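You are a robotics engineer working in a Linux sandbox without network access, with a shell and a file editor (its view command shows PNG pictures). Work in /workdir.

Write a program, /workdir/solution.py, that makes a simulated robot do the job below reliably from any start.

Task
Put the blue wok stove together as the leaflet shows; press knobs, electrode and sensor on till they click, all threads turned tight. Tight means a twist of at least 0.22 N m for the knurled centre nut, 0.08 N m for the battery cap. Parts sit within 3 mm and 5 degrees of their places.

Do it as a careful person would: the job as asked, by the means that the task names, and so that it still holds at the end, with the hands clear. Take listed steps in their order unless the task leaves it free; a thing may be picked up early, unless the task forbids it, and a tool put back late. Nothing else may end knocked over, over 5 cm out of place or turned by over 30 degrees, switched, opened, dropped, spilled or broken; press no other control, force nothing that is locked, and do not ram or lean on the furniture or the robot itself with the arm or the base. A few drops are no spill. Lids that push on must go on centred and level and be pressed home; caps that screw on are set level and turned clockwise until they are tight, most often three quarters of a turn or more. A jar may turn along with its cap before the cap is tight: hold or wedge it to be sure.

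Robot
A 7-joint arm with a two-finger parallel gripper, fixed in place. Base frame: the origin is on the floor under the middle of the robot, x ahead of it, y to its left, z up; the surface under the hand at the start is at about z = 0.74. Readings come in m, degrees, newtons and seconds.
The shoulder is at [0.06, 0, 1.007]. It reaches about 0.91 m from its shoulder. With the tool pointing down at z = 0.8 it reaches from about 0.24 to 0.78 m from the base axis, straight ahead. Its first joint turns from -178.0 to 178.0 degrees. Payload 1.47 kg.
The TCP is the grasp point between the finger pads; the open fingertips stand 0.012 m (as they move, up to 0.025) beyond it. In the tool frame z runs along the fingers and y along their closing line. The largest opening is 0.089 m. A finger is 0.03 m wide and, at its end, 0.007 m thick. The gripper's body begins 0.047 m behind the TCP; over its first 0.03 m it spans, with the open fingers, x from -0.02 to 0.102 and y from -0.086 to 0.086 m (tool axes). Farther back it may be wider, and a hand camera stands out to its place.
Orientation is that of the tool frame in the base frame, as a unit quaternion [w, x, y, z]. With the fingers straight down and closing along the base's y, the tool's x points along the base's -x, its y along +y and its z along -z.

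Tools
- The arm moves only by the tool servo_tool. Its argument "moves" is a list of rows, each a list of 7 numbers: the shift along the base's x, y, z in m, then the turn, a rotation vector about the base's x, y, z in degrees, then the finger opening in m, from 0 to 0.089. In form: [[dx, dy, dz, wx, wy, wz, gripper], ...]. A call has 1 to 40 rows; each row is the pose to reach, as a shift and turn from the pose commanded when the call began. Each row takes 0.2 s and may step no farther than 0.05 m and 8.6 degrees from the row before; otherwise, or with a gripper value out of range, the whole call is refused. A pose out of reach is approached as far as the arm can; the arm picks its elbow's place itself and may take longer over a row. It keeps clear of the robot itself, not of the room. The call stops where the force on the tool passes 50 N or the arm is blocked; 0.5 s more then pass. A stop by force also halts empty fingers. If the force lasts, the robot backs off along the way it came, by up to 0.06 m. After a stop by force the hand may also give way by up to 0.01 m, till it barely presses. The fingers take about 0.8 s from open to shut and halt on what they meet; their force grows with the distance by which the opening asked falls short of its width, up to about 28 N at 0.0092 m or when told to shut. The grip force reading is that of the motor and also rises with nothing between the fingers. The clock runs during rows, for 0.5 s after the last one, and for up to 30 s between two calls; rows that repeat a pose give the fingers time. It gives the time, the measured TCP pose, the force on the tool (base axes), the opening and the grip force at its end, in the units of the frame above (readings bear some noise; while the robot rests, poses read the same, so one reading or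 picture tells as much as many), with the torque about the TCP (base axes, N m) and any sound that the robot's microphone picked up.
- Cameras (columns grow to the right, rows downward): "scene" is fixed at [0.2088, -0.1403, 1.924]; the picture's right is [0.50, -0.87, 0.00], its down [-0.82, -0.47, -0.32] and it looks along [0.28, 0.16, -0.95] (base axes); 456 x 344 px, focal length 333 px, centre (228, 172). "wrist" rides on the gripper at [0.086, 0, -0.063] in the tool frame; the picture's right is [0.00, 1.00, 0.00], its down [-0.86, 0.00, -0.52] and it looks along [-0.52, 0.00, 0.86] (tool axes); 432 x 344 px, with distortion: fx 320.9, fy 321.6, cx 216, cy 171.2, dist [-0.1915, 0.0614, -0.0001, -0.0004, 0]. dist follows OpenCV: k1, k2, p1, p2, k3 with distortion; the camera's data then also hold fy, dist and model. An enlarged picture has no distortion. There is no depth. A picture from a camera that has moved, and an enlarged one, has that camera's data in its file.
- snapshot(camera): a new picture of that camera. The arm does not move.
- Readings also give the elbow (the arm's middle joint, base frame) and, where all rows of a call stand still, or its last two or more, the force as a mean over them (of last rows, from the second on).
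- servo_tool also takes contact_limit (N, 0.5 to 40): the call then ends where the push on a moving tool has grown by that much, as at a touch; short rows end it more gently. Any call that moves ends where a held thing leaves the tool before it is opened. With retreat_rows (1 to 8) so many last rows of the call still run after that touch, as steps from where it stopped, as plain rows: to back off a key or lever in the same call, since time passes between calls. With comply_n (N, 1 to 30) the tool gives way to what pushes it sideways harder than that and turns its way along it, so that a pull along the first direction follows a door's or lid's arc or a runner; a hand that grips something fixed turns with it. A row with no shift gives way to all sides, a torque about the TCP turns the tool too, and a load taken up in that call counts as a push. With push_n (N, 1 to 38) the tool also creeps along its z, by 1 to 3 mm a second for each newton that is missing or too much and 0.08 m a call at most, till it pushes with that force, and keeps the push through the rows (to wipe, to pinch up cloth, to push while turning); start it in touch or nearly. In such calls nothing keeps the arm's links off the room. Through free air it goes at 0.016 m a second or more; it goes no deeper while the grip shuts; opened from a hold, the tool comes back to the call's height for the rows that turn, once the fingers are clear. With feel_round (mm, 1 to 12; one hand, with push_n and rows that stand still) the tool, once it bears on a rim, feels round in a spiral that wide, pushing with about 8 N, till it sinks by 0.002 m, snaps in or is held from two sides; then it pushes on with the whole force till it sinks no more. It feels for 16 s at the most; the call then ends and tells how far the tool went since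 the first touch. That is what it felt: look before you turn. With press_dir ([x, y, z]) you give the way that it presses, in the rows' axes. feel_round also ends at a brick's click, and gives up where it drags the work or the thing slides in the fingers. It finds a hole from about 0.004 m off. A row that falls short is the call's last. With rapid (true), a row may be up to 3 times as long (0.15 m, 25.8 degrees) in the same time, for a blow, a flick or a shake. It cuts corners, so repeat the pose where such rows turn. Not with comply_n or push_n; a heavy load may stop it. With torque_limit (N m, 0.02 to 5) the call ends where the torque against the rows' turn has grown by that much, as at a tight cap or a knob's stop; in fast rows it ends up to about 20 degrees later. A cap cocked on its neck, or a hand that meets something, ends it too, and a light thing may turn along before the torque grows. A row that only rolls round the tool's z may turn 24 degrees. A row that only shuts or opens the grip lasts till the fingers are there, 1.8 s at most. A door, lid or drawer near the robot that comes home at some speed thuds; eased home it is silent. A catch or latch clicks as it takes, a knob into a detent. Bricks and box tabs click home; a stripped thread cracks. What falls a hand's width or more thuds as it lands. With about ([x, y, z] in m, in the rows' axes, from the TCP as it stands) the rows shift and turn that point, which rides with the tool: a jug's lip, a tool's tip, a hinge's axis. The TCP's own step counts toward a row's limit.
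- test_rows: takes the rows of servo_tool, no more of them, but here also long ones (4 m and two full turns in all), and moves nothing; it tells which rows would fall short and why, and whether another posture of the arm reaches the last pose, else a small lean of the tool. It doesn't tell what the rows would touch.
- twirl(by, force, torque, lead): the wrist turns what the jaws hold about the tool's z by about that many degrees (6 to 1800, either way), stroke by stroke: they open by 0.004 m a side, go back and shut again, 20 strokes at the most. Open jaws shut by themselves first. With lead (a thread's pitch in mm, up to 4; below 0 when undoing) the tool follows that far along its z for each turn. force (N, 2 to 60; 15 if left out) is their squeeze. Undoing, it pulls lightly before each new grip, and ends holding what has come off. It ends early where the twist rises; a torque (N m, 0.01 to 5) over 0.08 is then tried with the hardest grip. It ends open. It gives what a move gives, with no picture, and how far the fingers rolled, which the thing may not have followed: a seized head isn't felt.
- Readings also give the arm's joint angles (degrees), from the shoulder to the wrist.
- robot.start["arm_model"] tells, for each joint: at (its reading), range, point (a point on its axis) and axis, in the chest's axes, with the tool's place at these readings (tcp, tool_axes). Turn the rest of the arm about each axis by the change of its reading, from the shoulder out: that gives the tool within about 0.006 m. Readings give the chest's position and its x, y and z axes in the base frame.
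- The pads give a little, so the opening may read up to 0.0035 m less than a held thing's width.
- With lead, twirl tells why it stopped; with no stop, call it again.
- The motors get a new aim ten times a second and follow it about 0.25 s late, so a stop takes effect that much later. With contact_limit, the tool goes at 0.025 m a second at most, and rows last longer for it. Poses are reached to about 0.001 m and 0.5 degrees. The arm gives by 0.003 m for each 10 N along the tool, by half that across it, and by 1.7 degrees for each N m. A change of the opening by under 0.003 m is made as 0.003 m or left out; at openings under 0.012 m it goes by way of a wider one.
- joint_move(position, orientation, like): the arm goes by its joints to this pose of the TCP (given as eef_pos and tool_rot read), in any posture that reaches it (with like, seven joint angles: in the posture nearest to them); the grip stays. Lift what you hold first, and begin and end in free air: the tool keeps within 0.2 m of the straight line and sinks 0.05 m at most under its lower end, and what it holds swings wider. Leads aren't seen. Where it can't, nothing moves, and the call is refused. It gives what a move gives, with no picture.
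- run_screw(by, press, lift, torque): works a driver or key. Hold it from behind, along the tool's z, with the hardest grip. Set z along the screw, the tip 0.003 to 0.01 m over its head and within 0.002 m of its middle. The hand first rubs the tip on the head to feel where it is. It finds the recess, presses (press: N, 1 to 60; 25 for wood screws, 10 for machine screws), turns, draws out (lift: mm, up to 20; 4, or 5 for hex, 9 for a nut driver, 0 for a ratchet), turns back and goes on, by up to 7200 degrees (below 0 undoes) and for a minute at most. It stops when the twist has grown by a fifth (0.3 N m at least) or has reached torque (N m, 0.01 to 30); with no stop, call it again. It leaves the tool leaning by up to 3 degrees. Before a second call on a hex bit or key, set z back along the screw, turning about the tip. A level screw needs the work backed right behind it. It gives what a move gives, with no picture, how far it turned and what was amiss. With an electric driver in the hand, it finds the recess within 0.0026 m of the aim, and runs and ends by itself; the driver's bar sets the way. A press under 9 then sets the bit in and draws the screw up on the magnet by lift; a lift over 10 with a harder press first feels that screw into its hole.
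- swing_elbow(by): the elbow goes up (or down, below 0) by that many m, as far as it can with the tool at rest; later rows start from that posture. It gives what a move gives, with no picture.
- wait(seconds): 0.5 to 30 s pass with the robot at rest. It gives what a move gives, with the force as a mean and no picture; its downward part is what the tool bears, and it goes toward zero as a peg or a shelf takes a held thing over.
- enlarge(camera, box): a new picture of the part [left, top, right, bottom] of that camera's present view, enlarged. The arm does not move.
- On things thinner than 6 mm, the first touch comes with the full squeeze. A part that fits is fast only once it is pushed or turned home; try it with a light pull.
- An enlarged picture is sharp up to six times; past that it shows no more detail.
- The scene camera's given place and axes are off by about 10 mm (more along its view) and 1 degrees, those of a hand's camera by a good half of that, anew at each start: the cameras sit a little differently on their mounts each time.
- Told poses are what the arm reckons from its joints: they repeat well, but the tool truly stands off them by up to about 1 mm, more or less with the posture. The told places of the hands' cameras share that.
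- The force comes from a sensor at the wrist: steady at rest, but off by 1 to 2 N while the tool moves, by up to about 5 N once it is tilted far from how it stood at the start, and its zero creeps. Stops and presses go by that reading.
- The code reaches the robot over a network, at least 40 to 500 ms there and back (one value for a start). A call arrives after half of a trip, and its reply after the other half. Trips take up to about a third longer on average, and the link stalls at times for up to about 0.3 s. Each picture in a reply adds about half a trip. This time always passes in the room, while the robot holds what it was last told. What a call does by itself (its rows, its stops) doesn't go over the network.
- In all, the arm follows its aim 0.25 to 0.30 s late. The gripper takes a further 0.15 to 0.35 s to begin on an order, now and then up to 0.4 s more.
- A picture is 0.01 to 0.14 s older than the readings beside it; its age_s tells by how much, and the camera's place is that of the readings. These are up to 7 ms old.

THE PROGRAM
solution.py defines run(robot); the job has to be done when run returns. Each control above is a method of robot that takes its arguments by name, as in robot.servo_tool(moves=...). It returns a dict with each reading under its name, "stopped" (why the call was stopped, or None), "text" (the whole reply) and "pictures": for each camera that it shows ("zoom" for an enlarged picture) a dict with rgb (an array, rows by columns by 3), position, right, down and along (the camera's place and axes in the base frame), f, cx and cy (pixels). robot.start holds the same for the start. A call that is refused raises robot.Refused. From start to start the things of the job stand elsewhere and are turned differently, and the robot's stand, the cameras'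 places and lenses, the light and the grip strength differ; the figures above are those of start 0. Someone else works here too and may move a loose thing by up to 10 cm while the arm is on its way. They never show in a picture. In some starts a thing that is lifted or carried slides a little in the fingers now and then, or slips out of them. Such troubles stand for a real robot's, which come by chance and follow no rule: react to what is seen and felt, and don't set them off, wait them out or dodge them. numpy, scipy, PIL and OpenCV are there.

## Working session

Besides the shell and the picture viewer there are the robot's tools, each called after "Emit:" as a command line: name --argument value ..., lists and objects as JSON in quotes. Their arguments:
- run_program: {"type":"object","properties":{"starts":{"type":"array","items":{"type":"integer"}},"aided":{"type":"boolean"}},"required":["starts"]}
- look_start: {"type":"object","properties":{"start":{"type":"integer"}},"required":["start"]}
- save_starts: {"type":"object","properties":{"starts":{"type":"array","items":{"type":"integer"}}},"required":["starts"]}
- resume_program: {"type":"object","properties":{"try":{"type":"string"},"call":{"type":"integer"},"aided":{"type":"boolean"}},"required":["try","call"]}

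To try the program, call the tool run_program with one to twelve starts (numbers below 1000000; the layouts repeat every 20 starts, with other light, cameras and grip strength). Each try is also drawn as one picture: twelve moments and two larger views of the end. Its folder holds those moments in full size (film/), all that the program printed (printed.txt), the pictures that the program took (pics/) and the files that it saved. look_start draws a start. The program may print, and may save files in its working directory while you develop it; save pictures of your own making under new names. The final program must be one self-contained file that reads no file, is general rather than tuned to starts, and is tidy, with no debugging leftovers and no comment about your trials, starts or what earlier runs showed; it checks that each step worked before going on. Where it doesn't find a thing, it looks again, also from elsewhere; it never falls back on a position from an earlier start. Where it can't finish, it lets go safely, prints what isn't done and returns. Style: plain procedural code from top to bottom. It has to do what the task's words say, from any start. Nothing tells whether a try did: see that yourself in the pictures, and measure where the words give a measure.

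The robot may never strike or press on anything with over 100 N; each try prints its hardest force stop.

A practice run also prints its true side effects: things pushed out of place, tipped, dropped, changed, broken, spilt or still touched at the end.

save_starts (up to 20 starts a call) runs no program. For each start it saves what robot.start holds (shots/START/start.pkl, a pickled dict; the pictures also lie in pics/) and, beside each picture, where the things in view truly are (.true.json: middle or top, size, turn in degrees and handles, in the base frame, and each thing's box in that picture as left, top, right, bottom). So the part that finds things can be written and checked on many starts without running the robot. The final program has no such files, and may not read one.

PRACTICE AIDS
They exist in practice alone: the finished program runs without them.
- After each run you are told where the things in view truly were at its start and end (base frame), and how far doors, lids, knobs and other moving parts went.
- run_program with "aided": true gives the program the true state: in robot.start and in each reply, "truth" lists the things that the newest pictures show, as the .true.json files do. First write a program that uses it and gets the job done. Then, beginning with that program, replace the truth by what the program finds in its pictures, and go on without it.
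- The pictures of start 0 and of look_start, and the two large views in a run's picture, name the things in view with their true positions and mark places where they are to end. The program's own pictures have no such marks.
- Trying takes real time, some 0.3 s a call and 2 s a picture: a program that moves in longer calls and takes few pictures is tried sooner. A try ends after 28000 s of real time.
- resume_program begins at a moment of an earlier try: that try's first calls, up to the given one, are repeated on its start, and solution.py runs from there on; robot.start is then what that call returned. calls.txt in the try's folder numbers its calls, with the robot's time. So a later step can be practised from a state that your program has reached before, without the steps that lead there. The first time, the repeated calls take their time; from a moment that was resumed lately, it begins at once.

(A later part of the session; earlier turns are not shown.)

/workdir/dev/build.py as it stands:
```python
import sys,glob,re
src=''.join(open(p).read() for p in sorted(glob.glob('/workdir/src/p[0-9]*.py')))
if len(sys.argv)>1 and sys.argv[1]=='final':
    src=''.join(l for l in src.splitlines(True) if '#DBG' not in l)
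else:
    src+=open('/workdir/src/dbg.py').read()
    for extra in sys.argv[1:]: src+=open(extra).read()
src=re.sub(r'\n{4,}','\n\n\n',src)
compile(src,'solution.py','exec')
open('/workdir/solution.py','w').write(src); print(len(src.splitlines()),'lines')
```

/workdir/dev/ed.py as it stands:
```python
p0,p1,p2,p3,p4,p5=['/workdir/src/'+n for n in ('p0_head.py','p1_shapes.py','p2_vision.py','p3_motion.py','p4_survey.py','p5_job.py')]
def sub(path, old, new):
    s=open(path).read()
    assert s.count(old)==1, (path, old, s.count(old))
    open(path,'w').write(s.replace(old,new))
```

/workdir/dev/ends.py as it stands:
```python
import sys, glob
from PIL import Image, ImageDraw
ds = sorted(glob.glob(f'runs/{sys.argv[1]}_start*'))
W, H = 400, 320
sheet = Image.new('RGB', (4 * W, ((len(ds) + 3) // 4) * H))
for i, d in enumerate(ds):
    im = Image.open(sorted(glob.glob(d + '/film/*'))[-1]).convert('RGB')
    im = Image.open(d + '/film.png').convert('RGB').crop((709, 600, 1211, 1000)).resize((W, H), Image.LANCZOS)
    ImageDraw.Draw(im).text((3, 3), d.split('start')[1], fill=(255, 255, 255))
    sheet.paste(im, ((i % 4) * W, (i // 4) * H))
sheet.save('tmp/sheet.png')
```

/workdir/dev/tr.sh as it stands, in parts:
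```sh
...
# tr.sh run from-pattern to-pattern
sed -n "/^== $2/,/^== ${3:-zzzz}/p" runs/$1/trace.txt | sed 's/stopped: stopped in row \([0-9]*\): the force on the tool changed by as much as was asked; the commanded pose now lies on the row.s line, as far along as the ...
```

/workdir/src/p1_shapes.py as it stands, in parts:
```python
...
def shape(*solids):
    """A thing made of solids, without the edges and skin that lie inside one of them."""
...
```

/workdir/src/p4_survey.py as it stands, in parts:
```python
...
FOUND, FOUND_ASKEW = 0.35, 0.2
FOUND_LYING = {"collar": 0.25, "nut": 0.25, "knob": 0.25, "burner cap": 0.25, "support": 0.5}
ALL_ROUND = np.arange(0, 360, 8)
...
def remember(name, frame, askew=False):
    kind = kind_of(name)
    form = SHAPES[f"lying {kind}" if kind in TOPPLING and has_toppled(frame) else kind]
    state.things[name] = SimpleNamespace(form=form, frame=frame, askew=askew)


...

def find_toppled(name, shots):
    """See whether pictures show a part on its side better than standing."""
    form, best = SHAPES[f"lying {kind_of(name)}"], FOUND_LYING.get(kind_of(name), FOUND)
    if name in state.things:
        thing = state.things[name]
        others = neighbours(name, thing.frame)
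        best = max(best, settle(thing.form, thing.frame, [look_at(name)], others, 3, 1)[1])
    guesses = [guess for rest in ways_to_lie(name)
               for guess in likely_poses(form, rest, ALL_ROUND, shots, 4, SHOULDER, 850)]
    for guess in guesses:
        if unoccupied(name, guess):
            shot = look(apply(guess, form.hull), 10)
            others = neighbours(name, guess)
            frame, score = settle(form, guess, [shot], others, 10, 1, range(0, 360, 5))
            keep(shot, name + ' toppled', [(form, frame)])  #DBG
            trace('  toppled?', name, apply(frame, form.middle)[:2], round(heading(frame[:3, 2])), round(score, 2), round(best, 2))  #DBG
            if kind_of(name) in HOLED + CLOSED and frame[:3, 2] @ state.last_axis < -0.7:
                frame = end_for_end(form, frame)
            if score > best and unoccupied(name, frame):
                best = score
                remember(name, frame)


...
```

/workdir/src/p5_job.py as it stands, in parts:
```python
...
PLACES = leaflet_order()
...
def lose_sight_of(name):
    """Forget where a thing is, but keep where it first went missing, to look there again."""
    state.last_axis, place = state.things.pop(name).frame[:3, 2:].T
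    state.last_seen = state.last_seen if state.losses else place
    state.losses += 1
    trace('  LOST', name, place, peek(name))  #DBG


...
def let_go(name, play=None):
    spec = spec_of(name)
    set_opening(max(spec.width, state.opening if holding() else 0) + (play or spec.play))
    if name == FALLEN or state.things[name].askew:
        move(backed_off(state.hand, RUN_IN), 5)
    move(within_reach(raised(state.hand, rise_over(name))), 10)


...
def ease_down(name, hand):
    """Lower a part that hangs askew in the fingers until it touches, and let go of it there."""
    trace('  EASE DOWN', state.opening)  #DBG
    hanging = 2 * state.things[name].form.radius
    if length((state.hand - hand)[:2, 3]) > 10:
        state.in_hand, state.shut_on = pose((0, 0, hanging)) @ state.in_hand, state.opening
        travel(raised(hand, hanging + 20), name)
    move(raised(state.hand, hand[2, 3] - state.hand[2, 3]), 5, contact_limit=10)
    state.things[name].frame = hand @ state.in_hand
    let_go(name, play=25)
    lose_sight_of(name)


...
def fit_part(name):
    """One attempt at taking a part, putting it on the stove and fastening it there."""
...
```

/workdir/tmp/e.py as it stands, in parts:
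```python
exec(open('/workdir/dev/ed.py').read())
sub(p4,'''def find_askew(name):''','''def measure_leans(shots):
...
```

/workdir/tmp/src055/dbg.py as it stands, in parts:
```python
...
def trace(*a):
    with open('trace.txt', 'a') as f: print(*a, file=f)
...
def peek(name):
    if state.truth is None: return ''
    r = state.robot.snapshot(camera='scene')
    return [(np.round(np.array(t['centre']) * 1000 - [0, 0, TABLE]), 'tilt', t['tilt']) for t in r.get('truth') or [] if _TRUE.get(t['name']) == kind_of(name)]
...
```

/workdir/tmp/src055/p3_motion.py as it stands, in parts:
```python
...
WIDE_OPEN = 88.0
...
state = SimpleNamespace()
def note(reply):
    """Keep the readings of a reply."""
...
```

```bash
cd /workdir && for s in 7 2 13 4; do echo "## $s"; grep -E "DROP|RESULT|WAY OUT|STAND UP|HOLES|LOST|ASKEW|NOT FOUND|NUDGE|EASE|FINAL|Trace|MOVED" runs/056_start$s/trace.txt | sed 's/array//g' | cut -c1-190; done
```

```text
## 7
DROP large ring
  WAY OUT large ring 1188 18.8 ([366.0, 296.0, 809.0], 90, 45, 45, [47.0, -27.0, 10.0])
  LOST large ring [366.5  296.26 809.  ] [(([361., 286.,  60.]), 'tilt', 90)]
  WAY OUT large ring 182 10.4 ([360.0, 285.0, 744.0], 0, 45, 45, [11.0, -53.0, 15.0])
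  LOST large ring [360.  285.  743.5] []
  HOLES [np.float64(0.0), np.float64(0.0), np.float64(0.0), np.float64(0.0)] 
  WAY OUT large ring 1335 18.7 ([366.0, 296.0, 809.0], 90, 45, 45, [47.0, -27.0, 10.0])
  LOST large ring [366.5  296.26 809.  ] [(([358., 287.,  60.]), 'tilt', 90)]
  WAY OUT large ring 183 10.4 ([360.0, 285.0, 744.0], 0, 45, 45, [11.0, -53.0, 15.0])
  LOST large ring [360.  285.  743.5] [(([360., 287.,  13.]), 'tilt', 0)]
  HOLES [np.float64(0.0966), np.float64(0.0786), np.float64(0.0633), np.float64(0.038)] TRUE [0.08 1.58 0.  ] tilt 0 z [0, 26]
RESULT large ring True 4 257 s [(([481.,  32.,  92.]), 'tilt', 0)]
DROP small ring
  WAY OUT small ring 237 21.1 ([362.0, 340.0, 776.0], 90, 45, 45, [0.0, 14.0, 8.0])
  LOST small ring [361.74 339.85 776.  ] [(([362., 331.,  27.]), 'tilt', 90)]
  STAND UP (90, ([366.9 , 322.24]), 15, 5.8) -148
  LOST small ring [366.9  322.24 768.  ] [(([360., 315.,  27.]), 'tilt', 90)]
  STAND UP (0, ([360., 330.]), 51, 11.6) -180
  LOST small ring [360.  330.  743.5] [(([359., 331.,  10.]), 'tilt', 180)]
  HOLES [np.float64(0.0), np.float64(0.0), np.float64(0.0), np.float64(0.0)] TRUE [-0.48  1.25  0.  ] tilt 180 z [0, 20]
  WAY OUT small ring 601 20.3 ([362.0, 340.0, 776.0], 90, 45, 45, [9.0, 8.0, 6.0])
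  LOST small ring [361.74 339.85 776.  ] [(([359., 332.,  28.]), 'tilt', 90)]
  STAND UP (90, ([366.73, 337.4 ]), 15, 5.8) -148
  LOST small ring [366.73 337.4  768.  ] [(([361., 331.,  28.]), 'tilt', 90)]
  STAND UP (0, ([360., 330.]), 51, 11.6) -180
  LOST small ring [360.  330.  743.5] [(([362., 331.,  10.]), 'tilt', 0)]
  HOLES [np.float64(0.1789), np.float64(0.153), np.float64(0.1331), np.float64(0.0985)] TRUE [0.05 1.46 0.  ] tilt 0 z [0, 20]
  LOST small ring [361.27 329.66 762.4 ] [(([362., 331.,  10.]), 'tilt', 0)]
  HOLES [np.float64(0.1795), np.float64(0.1539), np.float64(0.134), np.float64(0.1005)] TRUE [0.09 1.3  0.  ] tilt 0 z [0, 20]
RESULT small ring True 7 340 s [(([481.,  32.,  93.]), 'tilt', 0)]
DROP burner cap
  WAY OUT burner cap 378 21.6 ([413.0, 270.0, 769.0], 90, 45, 45, [-8.0, 8.0, -0.0])
  LOST burner cap [412.88 270.   769.  ] [(([405., 270.,  21.]), 'tilt', 90)]
  STAND UP (90, ([380.57, 320.57]), 15, 5.9) 140
  LOST burner cap [380.57 320.57 761.  ] [(([376., 317.,  21.]), 'tilt', 90)]
  STAND UP (0, ([375., 315.]), 51, 11.7) -180
  LOST burner cap [375.  315.  743.5] [(([374., 316.,   8.]), 'tilt', 180)]
  WAY OUT burner cap 521 21.6 ([376.0, 323.0, 769.0], 90, 45, 45, [8.0, 8.0, -0.0])
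  LOST burner cap [376.37 322.76 769.  ] [(([375., 319.,  21.]), 'tilt', 85)]
  STAND UP (90, ([380.57, 320.57]), 15, 5.8) -145
  LOST burner cap [380.57 320.57 761.  ] [(([374., 314.,  21.]), 'tilt', 85)]
  STAND UP (0, ([375., 315.]), 51, 11.7) -180
  LOST burner cap [375.  315.  743.5] [(([376., 317.,   8.]), 'tilt', 0)]
RESULT burner cap True 7 401 s [(([481.,  32., 117.]), 'tilt', 0)]
FINAL nut:? electrode:[-58.4, -329.5, -44.3]/0 sensor:[-65.6, -223.5, -44.3]/0 shield:[76.0, 384.5, -40.0]/0 support 1:[6.7, -452.7, -28.4]/0 support 2:[3.9, -315.2, -28.4]/0 support 3:[144.
## 2
  LOST burner [ 348.12 -573.43  765.8 ] [(([ 347., -572.,   14.]), 'tilt', 0)]
RESULT burner True 1 45 s [(([ 468., -369.,   81.]), 'tilt', 0)]
  LOST large ring [687.01  72.02 740.  ] [(([710., 142.,  13.]), 'tilt', 0)]
DROP small ring
  WAY OUT small ring 431 22.3 ([519.0, -57.0, 776.0], 90, 45, 45, [-8.0, 8.0, 6.0])
  LOST small ring [519.4  -56.58 776.  ] [(([510., -56.,  27.]), 'tilt', 90)]
  STAND UP (0, ([510., -45.]), 51, 11.9) -154
  LOST small ring [510.  -45.  743.5] [(([509., -45.,  10.]), 'tilt', 180)]
  HOLES [np.float64(0.0), np.float64(0.0), np.float64(0.0), np.float64(0.0)] TRUE [-0.23  0.62  0.  ] tilt 180 z [0, 20]
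  WAY OUT small ring 629 20.3 ([519.0, -42.0, 776.0], 90, 45, 45, [0.0, 12.0, 6.0])
  LOST small ring [519.4  -41.58 776.  ] [(([511., -44.,  28.]), 'tilt', 90)]
  STAND UP (0, ([510., -30.]), 51, 11.9) -155
  LOST small ring [510.  -30.  743.5] [(([510., -30.,  10.]), 'tilt', 0)]
  HOLES [np.float64(0.1795), np.float64(0.1461), np.float64(0.1201), np.float64(0.0749)] TRUE [0.64 0.43 0.  ] tilt 0 z [0, 20]
RESULT small ring True 4 224 s [(([ 467., -369.,   93.]), 'tilt', 0)]
DROP burner cap
  WAY OUT burner cap 487 21.7 ([517.0, -57.0, 769.0], 90, 45, 45, [-12.0, 0.0, -0.0])
  EASE DOWN 42.1
  LOST burner cap [489.49 -67.46 739.3 ] [(([489., -58.,  21.]), 'tilt', 90)]
  STAND UP (0, ([510., -45.]), 51, 12.0) -153
  LOST burner cap [510.  -45.  743.5] [(([511., -44.,   8.]), 'tilt', 180)]
  WAY OUT burner cap 538 21.6 ([517.0, -42.0, 769.0], 90, 45, 45, [0.0, 12.0, -0.0])
  LOST burner cap [517.4  -42.31 769.  ] [(([511., -46.,  21.]), 'tilt', 93)]
  STAND UP (0, ([510., -45.]), 57, 11.9) -155
  LOST burner cap [510.  -45.  743.5] [(([512., -44.,   8.]), 'tilt', 0)]
RESULT burner cap True 5 337 s [(([ 467., -370.,  117.]), 'tilt', 0)]
FINAL nut:? electrode:[-312.0, -66.3, -44.3]/0 sensor:[-228.0, -0.3, -44.3]/0 shield:[290.0, 223.6, -40.0]/0 support 1:[-245.0, -303.2, -28.4]/0 support 2:[-140.9, -213.3, -28.4]/0 support 3
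## 13
DROP large ring
  WAY OUT large ring 1406 18.7 ([355.0, 353.0, 809.0], 90, 45, 45, [-27.0, 47.0, 10.0])
  LOST large ring [354.96 353.36 809.  ] [(([341., 344.,  60.]), 'tilt', 90)]
  WAY OUT large ring 227 10.3 ([345.0, 345.0, 744.0], 0, 45, 45, [11.0, 53.0, 15.0])
  LOST large ring [345.  345.  743.5] []
  HOLES [np.float64(0.0), np.float64(0.0), np.float64(0.0), np.float64(0.0)] 
  WAY OUT large ring 1462 18.6 ([355.0, 353.0, 809.0], 90, 45, 45, [-27.0, 47.0, 10.0])
  LOST large ring [354.96 353.36 809.  ] [(([344., 348.,  60.]), 'tilt', 90)]
  WAY OUT large ring 225 10.3 ([345.0, 345.0, 744.0], 0, 45, 45, [11.0, 53.0, 15.0])
  LOST large ring [345.  345.  743.5] [(([345., 346.,  13.]), 'tilt', 0)]
  HOLES [np.float64(0.0937), np.float64(0.0728), np.float64(0.0595), np.float64(0.0347)] TRUE [-0.12  1.58  0.  ] tilt 0 z [0, 26]
RESULT large ring True 4 255 s [(([526.,  41.,  92.]), 'tilt', 0)]
DROP small ring
  WAY OUT small ring 513 20.4 ([413.0, 291.0, 776.0], 90, 45, 45, [0.0, 12.0, 6.0])
  LOST small ring [412.66 291.43 776.  ] [(([405., 286.,  28.]), 'tilt', 90)]
  STAND UP (0, ([405., 285.]), 51, 11.5) -179
  LOST small ring [405.  285.  743.5] [(([404., 287.,  10.]), 'tilt', 180)]
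  HOLES [np.float64(0.0), np.float64(0.0), np.float64(0.0), np.float64(0.0)] TRUE [-0.27  2.08  0.  ] tilt 180 z [0, 20]
  WAY OUT small ring 610 20.2 ([413.0, 291.0, 776.0], 90, 45, 45, [9.0, 8.0, 6.0])
  LOST small ring [412.66 291.43 776.  ] [(([405., 287.,  28.]), 'tilt', 90)]
  STAND UP (0, ([405., 285.]), 51, 11.5) -179
  LOST small ring [405.  285.  743.5] [(([404., 287.,  10.]), 'tilt', 0)]
  HOLES [np.float64(0.1756), np.float64(0.1516), np.float64(0.1295), np.float64(0.0943)] TRUE [-0.34  1.45  0.  ] tilt 0 z [0, 20]
RESULT small ring True 4 227 s [(([527.,  41.,  93.]), 'tilt', 0)]
DROP burner cap
  WAY OUT burner cap 440 21.7 ([411.0, 290.0, 769.0], 90, 45, 45, [0.0, 12.0, -0.0])
  LOST burner cap [411.03 290.06 769.  ] [(([403., 290.,  21.]), 'tilt', 85)]
  STAND UP (0, ([405., 285.]), 51, 11.5) 179
  LOST burner cap [407.26 295.34 809.56] [(([451., 318.,   8.]), 'tilt', 180)]
  WAY OUT burner cap 535 21.5 ([411.0, 290.0, 769.0], 90, 45, 45, [8.0, 8.0, -0.0])
  LOST burner cap [411.03 290.06 769.  ] [(([407., 290.,  21.]), 'tilt', 85)]
  STAND UP (0, ([405., 285.]), 51, 11.5) 180
  LOST burner cap [405.  285.  743.5] [(([405., 287.,   8.]), 'tilt', 0)]
RESULT burner cap True 5 326 s [(([527.,  41., 117.]), 'tilt', 0)]
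FINAL collar:? nut:? electrode:[-120.0, -365.9, -44.3]/0 sensor:[-112.0, -260.1, -44.3]/0 shield:[148.1, 424.0, -40.0]/0 support 1:[108.7, -403.1, -28.4]/0 support 2:[113.9, -265.6, -28.4]/0
## 4
  LOST large ring [654.55 131.63 740.  ] [(([607.,  58.,  13.]), 'tilt', 0)]
DROP small ring
  WAY OUT small ring 548 20.2 ([520.0, -30.0, 776.0], 90, 45, 45, [0.0, 12.0, 6.0])
  LOST small ring [520. -30. 776.] [(([508., -31.,  28.]), 'tilt', 90)]
  STAND UP (0, ([510., -30.]), 51, 11.6) -176
  LOST small ring [510.  -30.  743.5] [(([509., -31.,  10.]), 'tilt', 180)]
  HOLES [np.float64(0.0), np.float64(0.0), np.float64(0.0), np.float64(0.0)] TRUE [-0.39 -1.9   0.  ] tilt 180 z [0, 20]
  WAY OUT small ring 629 20.2 ([520.0, -30.0, 776.0], 90, 45, 45, [-0.0, 12.0, 6.0])
  LOST small ring [520. -30. 776.] [(([510., -29.,  28.]), 'tilt', 90)]
  STAND UP (0, ([510., -30.]), 51, 11.6) -178
  LOST small ring [510.  -30.  743.5] [(([509., -30.,  10.]), 'tilt', 0)]
  HOLES [np.float64(0.1742), np.float64(0.1418), np.float64(0.1131), np.float64(0.0683)] TRUE [-0.1  -0.75  0.  ] tilt 0 z [0, 20]
RESULT small ring True 4 222 s [(([ 420., -314.,   93.]), 'tilt', 0)]
DROP burner cap
  WAY OUT burner cap 393 21.6 ([518.0, -75.0, 769.0], 90, 45, 45, [-8.0, 8.0, -0.0])
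  LOST burner cap [517.88 -75.   769.  ] [(([512., -76.,  21.]), 'tilt', 90)]
  STAND UP (0, ([510., -60.]), 51, 11.7) -171
  LOST burner cap [510.  -60.  743.5] [(([510., -63.,   8.]), 'tilt', 180)]
  WAY OUT burner cap 520 21.5 ([518.0, -60.0, 769.0], 90, 45, 45, [0.0, 12.0, -0.0])
  LOST burner cap [517.88 -60.   769.  ] [(([510., -59.,  21.]), 'tilt', 90)]
  STAND UP (0, ([510., -45.]), 51, 11.6) -174
  LOST burner cap [510.  -45.  743.5] [(([510., -44.,   8.]), 'tilt', 0)]
RESULT burner cap True 5 326 s [(([ 421., -314.,  117.]), 'tilt', 0)]
FINAL nut:? electrode:[-337.0, -49.7, -44.3]/0 sensor:? shield:[414.9, 144.6, -40.0]/0 support 1:[-298.3, -254.3, -28.4]/0 support 2:[-205.1, -153.2, -28.4]/0 support 3:[-197.2, -347.5, -28.
```

```bash
cd /workdir && for s in 7 2 13 4; do echo "## $s"; grep -E "toppled\?|found (large|small|burner cap)|LOST" runs/056_start$s/trace.txt | sed 's/array//g; s/np.float64//g' | awk '/LOST/{printf "\n%s %s %s ->", $2,$3,$NF} /found/{printf " F[%s]", $0 ~ /\[\]/ ? "-" : $NF} /toppled/{printf " %s/%s", $(NF-1), $NF}'; echo; done; python3 dev/ends.py 055
```

```text
## 7
 F[0.9)]] F[0.81)]] F[0.59)]]
large ring 90)] -> F[-] 0.69/0.35 0.38/0.69 0.4/0.69 0.21/0.69
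large ring [] -> F[0.9)]] 0.06/0.83 0.04/0.83 0.04/0.83 0.05/0.83
large ring 90)] -> F[-] 0.71/0.35 0.36/0.71 0.4/0.71 0.21/0.71
large ring 0)] -> F[0.95)]] 0.03/0.91 0.05/0.91 0.04/0.91 0.03/0.91
small ring 90)] -> F[-] 0.68/0.35 0.25/0.68 0.26/0.68
small ring 90)] -> F[-] 0.74/0.35 0.25/0.74 0.33/0.74
small ring 180)] -> F[0.94)]] 0.03/0.8 0.07/0.8 0.06/0.8
small ring 90)] -> F[-] 0.71/0.35 0.28/0.71 0.22/0.71
small ring 90)] -> F[-] 0.73/0.35 0.33/0.73 0.25/0.73
small ring 0)] -> F[0.94)]] 0.02/0.91 0.03/0.91 0.05/0.91
small ring 0)] -> F[0.93)]] 0.03/0.91 0.06/0.91 0.03/0.91
burner cap 90)] -> F[-] 0.47/0.25 0.2/0.47 0.37/0.47 0.14/0.47
burner cap 90)] -> F[-] 0.59/0.25 0.32/0.59 0.16/0.59 0.1/0.59
burner cap 180)] -> F[0.67)]] 0.08/0.78 0.3/0.78 0.18/0.78 0.2/0.78
burner cap 85)] -> F[-] 0.45/0.25 0.31/0.45 0.09/0.45 0.27/0.45
burner cap 85)] -> F[-] 0.44/0.25 0.32/0.44 0.18/0.44 0.1/0.44
burner cap 0)] -> F[0.59)]] 0.11/0.67 0.29/0.67 0.08/0.67 0.18/0.67
## 2
 F[0.86)]] F[0.85)]] F[0.69)]]
burner [ 0)] ->
large ring 0)] -> F[0.72)]] 0.11/0.75 0.06/0.75 0.08/0.75 0.07/0.75
small ring 90)] -> F[-] 0.67/0.35 0.3/0.67
small ring 180)] -> F[0.95)]] 0.03/0.8 0.03/0.8
small ring 90)] -> F[-] 0.64/0.35 0.25/0.64
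small ring 0)] -> F[0.95)]] 0.06/0.92 0.01/0.92 0.06/0.92
burner cap 90)] -> F[-] 0.58/0.25 0.19/0.58 0.24/0.58
burner cap 180)] -> F[0.64)]] 0.11/0.72 0.25/0.72 0.27/0.72 0.17/0.72
burner cap 93)] -> F[-] 0.52/0.25 0.21/0.52 0.24/0.52 0.18/0.52
burner cap 0)] -> F[0.62)]] 0.12/0.65 0.25/0.65 0.27/0.65 0.27/0.65
## 13
 F[0.89)]] F[0.72)]] F[0.64)]]
large ring 90)] -> F[-] 0.66/0.35 0.36/0.66 0.35/0.66 0.19/0.66
large ring [] -> F[0.87)]] 0.05/0.78 0.04/0.78 0.05/0.78 0.04/0.78
large ring 90)] -> F[-] 0.67/0.35 0.43/0.67 0.43/0.67 0.2/0.67
large ring 0)] -> F[0.94)]] 0.06/0.87 0.05/0.87 0.05/0.87 0.05/0.87
small ring 90)] -> F[-] 0.61/0.35 0.3/0.61
small ring 180)] -> F[0.91)]] 0.05/0.72 0.05/0.72 0.05/0.72
small ring 90)] -> F[-] 0.65/0.35 0.3/0.65
small ring 0)] -> F[0.93)]] 0.03/0.85 0.03/0.85 0.04/0.85
burner cap 85)] -> F[-] 0.36/0.25 0.19/0.36 0.15/0.36 0.12/0.36
burner cap 180)] -> F[0.55)]] 0.17/0.65 0.19/0.65 0.17/0.65 0.14/0.65
burner cap 85)] -> F[-] 0.39/0.25 0.19/0.39 0.07/0.39 0.12/0.39
burner cap 0)] -> F[0.5)]] 0.11/0.55 0.18/0.55 0.18/0.55 0.14/0.55
## 4
 F[0.88)]] F[0.83)]] F[0.57)]]
large ring 0)] -> F[0.94)]] 0.04/0.91 0.05/0.91 0.05/0.91 0.1/0.91
small ring 90)] -> F[-] 0.57/0.35 0.23/0.57 0.22/0.57
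small ring 180)] -> F[0.94)]] 0.07/0.73 0.08/0.73 0.06/0.73
small ring 90)] -> F[-] 0.47/0.35 0.22/0.47 0.24/0.47
small ring 0)] -> F[0.94)]] 0.02/0.84 0.03/0.84
burner cap 90)] -> F[-] 0.5/0.25 0.09/0.5 0.18/0.5 0.03/0.5
burner cap 180)] -> F[0.58)]] 0.1/0.63 0.07/0.63 0.21/0.63 0.02/0.63
burner cap 90)] -> F[-] 0.46/0.25 0.2/0.46 0.11/0.46 0.17/0.46
burner cap 0)] -> F[0.56)]] 0.1/0.61 0.12/0.61 0.14/0.61 0.25/0.61
```

View /workdir/tmp/sheet.png

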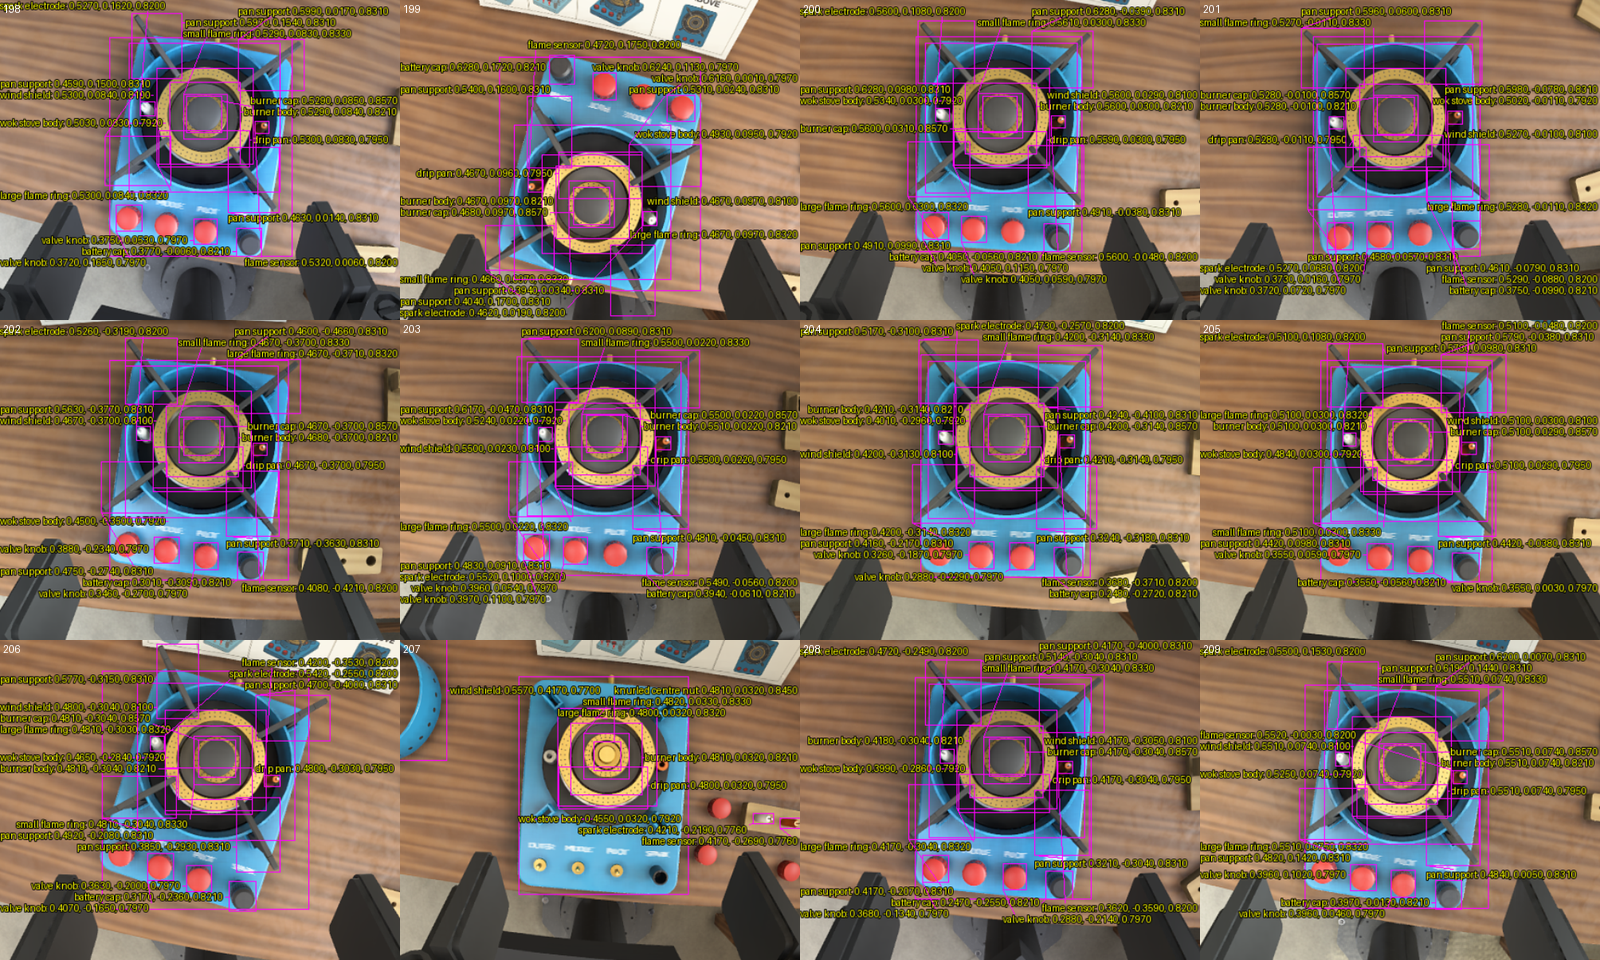

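```bash
cd /workdir && python3 - <<'E'
exec(open('/workdir/dev/ed.py').read())
sub(p4,'"burner cap": 0.25,','"burner cap": 0.32,')
sub(p5,'''    let_go(name, play=25)
    lose_sight_of(name)''','''    let_go(name, play=25)
    state.fallen.add(name)
    lose_sight_of(name)''')
sub(p4,'''def find_toppled(name, shots):
    """See whether pictures show a part on its side better than standing."""
''','''def find_toppled(name, shots):
    """See whether pictures show a part on its side better than standing.

    One whose ends look alike is taken to point the way it did when it was last known.
    """
''')
E
python3 dev/build.py
```

```text
2509 lines
```

Emit:
run_program --starts '[207]' --aided true

```text
start 207: the program ran to its end; ended at 1264 s after 593 calls; force stops 0; side effects: none; picture: runs/057_start207/film.png
truly, at the start (base frame, m): wok stove body middle [0.455, 0.032, 0.792], turned -89.0 degrees; drip pan middle [0.344, 0.257, 0.749], turned -102.0 degrees; air collar middle [0.52, 0.2, 0.749], turned 27.0 degrees; burner body middle [0.552, -0.195, 0.754], turned -78.0 degrees; large flame ring middle [0.357, 0.502, 0.753], turned -164.0 degrees; small flame ring middle [0.664, 0.215, 0.75], turned 6.0 degrees; burner cap middle [0.446, -0.413, 0.748], turned -136.0 degrees; wind shield middle [0.557, 0.417, 0.77], turned -96.0 degrees; igniter battery middle [0.712, -0.352, 0.765], turned -124.0 degrees; pan support middle [0.555, -0.35, 0.803], turned 18.0 degrees; pan support middle [0.566, -0.384, 0.803], turned 18.0 degrees; pan support middle [0.577, -0.418, 0.803], turned 18.0 degrees; pan support middle [0.589, -0.453, 0.803], turned 18.0 degrees; knurled centre nut middle [0.377, -0.435, 0.75], turned 126.0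 degrees; spark electrode middle [0.421, -0.219, 0.776], turned -94.0 degrees; flame sensor middle [0.417, -0.269, 0.776], turned -94.0 degrees
truly, at the end (base frame, m): wok stove body middle [0.455, 0.032, 0.792], turned -89.0 degrees; drip pan middle [0.481, 0.032, 0.795], turned -126.0 degrees; burner body middle [0.481, 0.033, 0.821], turned -53.0 degrees; large flame ring middle [0.481, 0.032, 0.832], turned 142.0 degrees; small flame ring middle [0.48, 0.032, 0.833], turned -78.0 degrees; burner cap middle [0.48, 0.033, 0.857], turned -30.0 degrees; wind shield middle [0.48, 0.032, 0.81], turned -149.0 degrees; pan support middle [0.547, 0.102, 0.831], turned 46.0 degrees; pan support middle [0.55, -0.034, 0.831], turned -44.0 degrees; pan support middle [0.411, 0.1, 0.831], turned 136.0 degrees; pan support middle [0.414, -0.037, 0.831], turned -134.0 degrees; spark electrode middle [0.479, 0.11, 0.82], turned 28.0 degrees; flame sensor middle [0.482, -0.046, 0.82], turned -144.0 degrees; battery cap middle [0.327, -0.057, 0.821], turned 168.0 degrees; valve knob middle [0.326, 0.002, 0.797], turned 132.0 degrees; valve knob middle [0.324, 0.114, 0.797], turned 61.0 degrees
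The stove is put together.
```

```bash
cd /workdir && sed -n 283,290p runs/055_start207/calls.txt; grep -n "def note" -A22 src/p3_motion.py; python3 - <<'E'
import pickle, numpy as np
P=[]
with open('/workdir/runs/057_start207/pictures.pkl','rb') as f:
    while True:
        try: p=pickle.load(f); P.append({k:p[k] for k in ('cal','wood','things')})
        except EOFError: break
first=next(p for p in P if len(p['things'])>=23)
mid=next(p for p in P if len(p['things'])>=23 and p['things']['small ring'][2,3]>815 and np.linalg.norm((p['things']['small ring']-p['things']['stove'])[:2,3])<4 and p['things']['small ring'][2,3]<826)
print(len(P),len(first['things']),mid['things']['burner cap'][:3,3])
src='''
def start_up(robot):
    state.robot, state.things, state.fitted = robot, {}, []
    state.offset, state.calibration, state.asked = np.zeros(3), np.array(%r), WIDE_OPEN
    state.last_seen, state.last_axis, state.losses, state.fallen = None, np.zeros(3), 0, set()
    state.stove_in_doubt = state.clicked = state.slipped = False
    wrist = robot.snapshot(camera='wrist')["pictures"]["wrist"]
    state.picture_size, state.focal = np.array(wrist["rgb"].shape[1::-1], float), wrist["f"]
    note(robot.wait(seconds=0.5))
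def look_over_table():
    state.wood = np.array(%r, np.float32); state.middle = 0.0
    for k, f in %r.items(): remember(k, np.array(f))
    state.first_places = np.float32(%r)
    state.fitted = list(PLACES)[:6]
    state.fallen.add('burner cap'); lose_sight_of('burner cap')
    return True
def assemble():
    state.losses = 0
    for k in range(12):
        if fit_part('burner cap'): state.fitted.append('burner cap'); break
    trace('RESULT', k, state.fitted[-1], peek('burner cap'))
'''%(mid['cal'].tolist(),mid['wood'].tolist(),{k:v.tolist() for k,v in mid['things'].items()},[v[:2,3].tolist() for v in first['things'].values()])
open('/workdir/tmp/x_resume207.py','w').write(src)
E
python3 dev/build.py tmp/x_resume207.py
```

```text
283 607.9 s servo_tool
284 608.2 s enlarge
285 610.6 s servo_tool
286 612.4 s servo_tool
287 614.6 s servo_tool
288 617.3 s joint_move
289 617.6 s enlarge
290 618.1 s enlarge
15:def note(reply):
16-    """Keep the readings of a reply."""
17-    w, x, y, z = reply["tool_rot"]
18-    state.told_place = np.array(reply["eef_pos"]) * 1000
19-    state.hand = pose(state.told_place - state.offset,
20-                      axes=Rotation.from_quat([x, y, z, w]).as_matrix())
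21-    state.opening = reply["width"] * 1000
22-    state.clicked |= "snap" in reply["text"] or "click" in reply["text"]
23-    state.slipped |= "left the tool" in reply["text"]
24-    state.force = np.array(reply["ft_force"])  #DBG
25-    state.reply = reply  #DBG
26-    log_call(reply)  #DBG
27-    if len(reply['text'].split('\n')) and any(k in reply['text'] for k in ('sound', 'heard', 'click', 'thud', 'crack')): trace('   HEARD', [l for l in reply['text'].split('\n') if any(k in l for k in ('sound', 'heard', 'click', 'thud', 'crack'))])  #DBG
28-    if reply.get('stopped') and 'as was asked' not in reply['stopped'] and 'torque asked' not in reply['stopped']: trace('   stopped:', reply['stopped'], state.force)  #DBG
29-    return reply
30-
31-
32-def bearing(place):
33-    """The direction in which the shoulder sees a place."""
34-    return heading(place[:2] - SHOULDER[:2])
35-
36-
37-def hand_yaw(hand):
136 23 [ 447.68795135 -413.0252243   740.        ]
2530 lines
```

Emit:
resume_program --try "055_start207" --call 287 --aided true

```text
start 207: the program ran to its end; ended at 617 s after 2 calls; force stops 0; side effects: none; picture: runs/058_start207/film.png
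truly, at the start (base frame, m): wok stove body middle [0.455, 0.032, 0.792], turned -89.0 degrees; drip pan middle [0.344, 0.257, 0.749], turned -102.0 degrees; air collar middle [0.52, 0.2, 0.749], turned 27.0 degrees; burner body middle [0.552, -0.195, 0.754], turned -78.0 degrees; large flame ring middle [0.357, 0.502, 0.753], turned -164.0 degrees; small flame ring middle [0.664, 0.215, 0.75], turned 6.0 degrees; burner cap middle [0.446, -0.413, 0.748], turned -136.0 degrees; wind shield middle [0.557, 0.417, 0.77], turned -96.0 degrees; igniter battery middle [0.712, -0.352, 0.765], turned -124.0 degrees; pan support middle [0.555, -0.35, 0.803], turned 18.0 degrees; pan support middle [0.566, -0.384, 0.803], turned 18.0 degrees; pan support middle [0.577, -0.418, 0.803], turned 18.0 degrees; pan support middle [0.589, -0.453, 0.803], turned 18.0 degrees; knurled centre nut middle [0.377, -0.435, 0.75], turned 126.0 degrees; spark electrode middle [0.421, -0.219, 0.776], turned -94.0 degrees; flame sensor middle [0.417, -0.269, 0.776], turned -94.0 degrees
truly, at the end (base frame, m): wok stove body middle [0.455, 0.032, 0.792], turned -89.0 degrees; drip pan middle [0.48, 0.032, 0.795], turned -126.0 degrees; burner body middle [0.481, 0.032, 0.821], turned -52.0 degrees; large flame ring middle [0.48, 0.032, 0.832], turned 107.0 degrees; small flame ring middle [0.481, 0.033, 0.833], turned -49.0 degrees; burner cap middle [0.373, -0.383, 0.748], turned -102.0 degrees; wind shield middle [0.557, 0.417, 0.77], turned -96.0 degrees; igniter battery middle [0.712, -0.352, 0.765], turned -124.0 degrees; pan support middle [0.555, -0.35, 0.803], turned 18.0 degrees; pan support middle [0.566, -0.384, 0.803], turned 18.0 degrees; pan support middle [0.577, -0.418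, 0.803], turned 18.0 degrees; pan support middle [0.589, -0.453, 0.803], turned 18.0 degrees; knurled centre nut middle [0.481, 0.032, 0.845], turned 130.0 degrees; spark electrode middle [0.421, -0.219, 0.776], turned -94.0 degrees; flame sensor middle [0.417, -0.269, 0.776], turned -94.0 degrees; battery cap middle [0.333, -0.361, 0.757], turned 79.0 degrees
CRASH   ~~~~^^^^^^^
  File "solution.py", line 2442, in run
    if look_over_table():
       ~~~~~~~~~~~~~~~^^
  File "solution.py", line 2524, in look_over_table
    state.fallen.add('burner cap'); lose_sight_of('burner cap')
                                    ~~~~~~~~~~~~~^^^^^^^^^^^^^^
  File "solution.py", line 1683, in lose_sight_of
    trace('  LOST', name, place, peek(name))  #DBG
                                 ~~~~^^^^^^
  File "solution.py", line 2480, in peek
    if state.truth is None: return ''
       ^^^^^^^^^^^
AttributeError: 'types.SimpleNamespace' object has no attribute 'truth'
```

```bash
cd /workdir && sed -i 's/^def look_over_table():/def look_over_table():\n    state.truth = []/' tmp/x_resume207.py && python3 dev/build.py tmp/x_resume207.py
```

```text
2531 lines
```

Emit:
resume_program --try "055_start207" --call 287 --aided true

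```text
start 207: the program ran to its end; ended at 1311 s after 493 calls; force stops 0; side effects: none; picture: runs/059_start207/film.png
truly, at the start (base frame, m): wok stove body middle [0.455, 0.032, 0.792], turned -89.0 degrees; drip pan middle [0.344, 0.257, 0.749], turned -102.0 degrees; air collar middle [0.52, 0.2, 0.749], turned 27.0 degrees; burner body middle [0.552, -0.195, 0.754], turned -78.0 degrees; large flame ring middle [0.357, 0.502, 0.753], turned -164.0 degrees; small flame ring middle [0.664, 0.215, 0.75], turned 6.0 degrees; burner cap middle [0.446, -0.413, 0.748], turned -136.0 degrees; wind shield middle [0.557, 0.417, 0.77], turned -96.0 degrees; igniter battery middle [0.712, -0.352, 0.765], turned -124.0 degrees; pan support middle [0.555, -0.35, 0.803], turned 18.0 degrees; pan support middle [0.566, -0.384, 0.803], turned 18.0 degrees; pan support middle [0.577, -0.418, 0.803], turned 18.0 degrees; pan support middle [0.589, -0.453, 0.803], turned 18.0 degrees; knurled centre nut middle [0.377, -0.435, 0.75], turned 126.0 degrees; spark electrode middle [0.421, -0.219, 0.776], turned -94.0 degrees; flame sensor middle [0.417, -0.269, 0.776], turned -94.0 degrees
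truly, at the end (base frame, m): wok stove body middle [0.455, 0.032, 0.792], turned -89.0 degrees; drip pan middle [0.48, 0.032, 0.795], turned -126.0 degrees; burner body middle [0.481, 0.032, 0.821], turned -52.0 degrees; large flame ring middle [0.48, 0.032, 0.832], turned 107.0 degrees; small flame ring middle [0.481, 0.033, 0.833], turned -49.0 degrees; burner cap middle [0.481, 0.032, 0.857], turned -164.0 degrees; wind shield middle [0.557, 0.417, 0.77], turned -96.0 degrees; igniter battery middle [0.712, -0.352, 0.765], turned -124.0 degrees; pan support middle [0.555, -0.35, 0.803], turned 18.0 degrees; pan support middle [0.566, -0.384, 0.803], turned 18.0 degrees; pan support middle [0.577, -0.418, 0.803], turned 18.0 degrees; pan support middle [0.589, -0.453, 0.803], turned 18.0 degrees; spark electrode middle [0.421, -0.219, 0.776], turned -94.0 degrees; flame sensor middle [0.417, -0.269, 0.776], turned -94.0 degrees; battery cap middle [0.329, -0.358, 0.757], turned 80.0 degrees; valve knob middle [0.355, -0.141, 0.751], turned 37.0 degrees
Not done: electrode, sensor, shield, support 1, support 2, support 3, support 4, battery, battery cap, knob 1, knob 2, knob 3
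```

```bash
cd /workdir && grep -E "DROP|RESULT|WAY OUT|STAND UP|HOLES|LOST|ASKEW|NOT FOUND|NUDGE|EASE|Trace|MOVED|plan|hover|HEARD|down|shut" runs/059_start207/trace.txt | sed 's/array//g' | cut -c1-170
```

```text
  LOST burner cap [ 447.69 -413.03  740.  ] [(([ 373., -383.,    8.]), 'tilt', 180)]
  plan burner cap [0.0, 0.0, 0.0, 181.0, 182.0, 11.5, 8.2] 6.2
  hover [-0.47  1.9   0.  ] 0.6 TRUE [-0.08 -1.74  0.12] tilt 180 z [0, 16]
  down [-0.    0.29 -0.15  0.21 -0.1  -0.1 ] [-0.1 -0.2  0.2]
  shut 42.0 [ 0.  -0.1  0.2]
  WAY OUT burner cap 192 23.8 ([413.0, 270.0, 769.0], 90, 45, 45, [-8.0, 8.0, -0.0])
  down [-0.15 -0.16  0.21  0.05 -0.11  0.21] [-0.3  0.  -0.1]
  shut 41.6 [-0.5 -0.1  0. ]
  EASE DOWN 41.6
  LOST burner cap [383.18 270.   739.3 ] [(([458., 135.,  51.]), 'tilt', 168)]
  STAND UP (90, ([411.2 , 274.85]), 42, 11.4) -133
  hover [-0.   -3.93 -0.  ] 0.0 TRUE [-163.28  724.46   29.96] tilt 168 z [39, 63]
  LOST burner cap [ 625.19 -594.18  761.  ] [(([458., 135.,  51.]), 'tilt', 168)]
  ASKEW burner cap 7 (([459.8 , 134.47, 790.63]), 119) 0.48 [0.48, 0.26, 0.24, 0.2, 0.15, 0.13]
  WAY OUT burner cap 120 17.2 ([399.0, 265.0, 769.0], 90, 1, 30, [3.0, -0.0, 9.0])
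  down [-0.13 -0.54 -0.16 -0.11 -0.04 -0.14] [ 0.2 -0.1 -0.1]
  shut 42.8 [ 0.1 -0.1  0. ]
  LOST burner cap [398.97 264.94 769.  ] [(([408., 275.,   8.]), 'tilt', 180)]
  plan burner cap [0.0, 0.0, 0.0, 182.0, 182.0, 25.0, 8.2] 5.7
  hover [-0.68 -0.87  0.  ] 0.63 TRUE [-0.53  0.36  0.12] tilt 180 z [0, 16]
  down [ 0.12 -0.25 -0.31 -0.03 -0.25  0.38] [-0.2 -0.1  0.1]
  shut 42.0 [-0.1 -0.1  0.1]
  WAY OUT burner cap 477 21.7 ([413.0, 270.0, 769.0], 90, 45, 45, [8.0, 8.0, -0.0])
  down [ 0.4   0.26  0.39 -0.29 -0.15  0.08] [-0.2 -0.4  0. ]
  shut 42.0 [-0.2 -0.3  0.1]
  LOST burner cap [412.88 270.   769.  ] [(([406., 270.,  21.]), 'tilt', 90)]
  STAND UP (90, ([411.2 , 274.85]), 15, 5.9) 142
  hover [0.   0.21 0.  ] 0.66 TRUE [-1.55 -0.58 -0.04] tilt 90 z [-9, 51]
  down [ 0.62  0.37 -0.21  0.2  -0.18 -0.21] [-0.4  0.1  0. ]
  shut 41.6 [-0.5  0.1  0. ]
  LOST burner cap [411.2  274.85 761.  ] [(([404., 269.,  21.]), 'tilt', 90)]
  STAND UP (0, ([405., 270.]), 51, 11.7) 179
  hover [0.   0.08 0.  ] 0.46 TRUE [-0.93 -1.13 -0.04] tilt 90 z [-9, 51]
  down [ 0.19 -0.95  0.13 -0.24 -0.03  0.24] [-0.3 -0.5  0.1]
  shut 41.6 [-0.4 -0.4  0.3]
  LOST burner cap [405.  270.  743.5] [(([405., 269.,   8.]), 'tilt', 0)]
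  plan burner cap [0.0, 0.0, 0.0, 182.0, 182.0, 25.0, 8.2] 5.7
  hover [ 0.5  -0.45  0.  ] 0.72 TRUE [-0.84 -0.97  0.12] tilt 0 z [0, 16]
  down [-0.1   0.36 -0.06  0.19 -0.18  0.01] [0.  0.3 0.3]
  shut 41.2 [-0.1  0.3  0.3]
RESULT 8 burner cap [(([481.,  32., 117.]), 'tilt', 0)]
```

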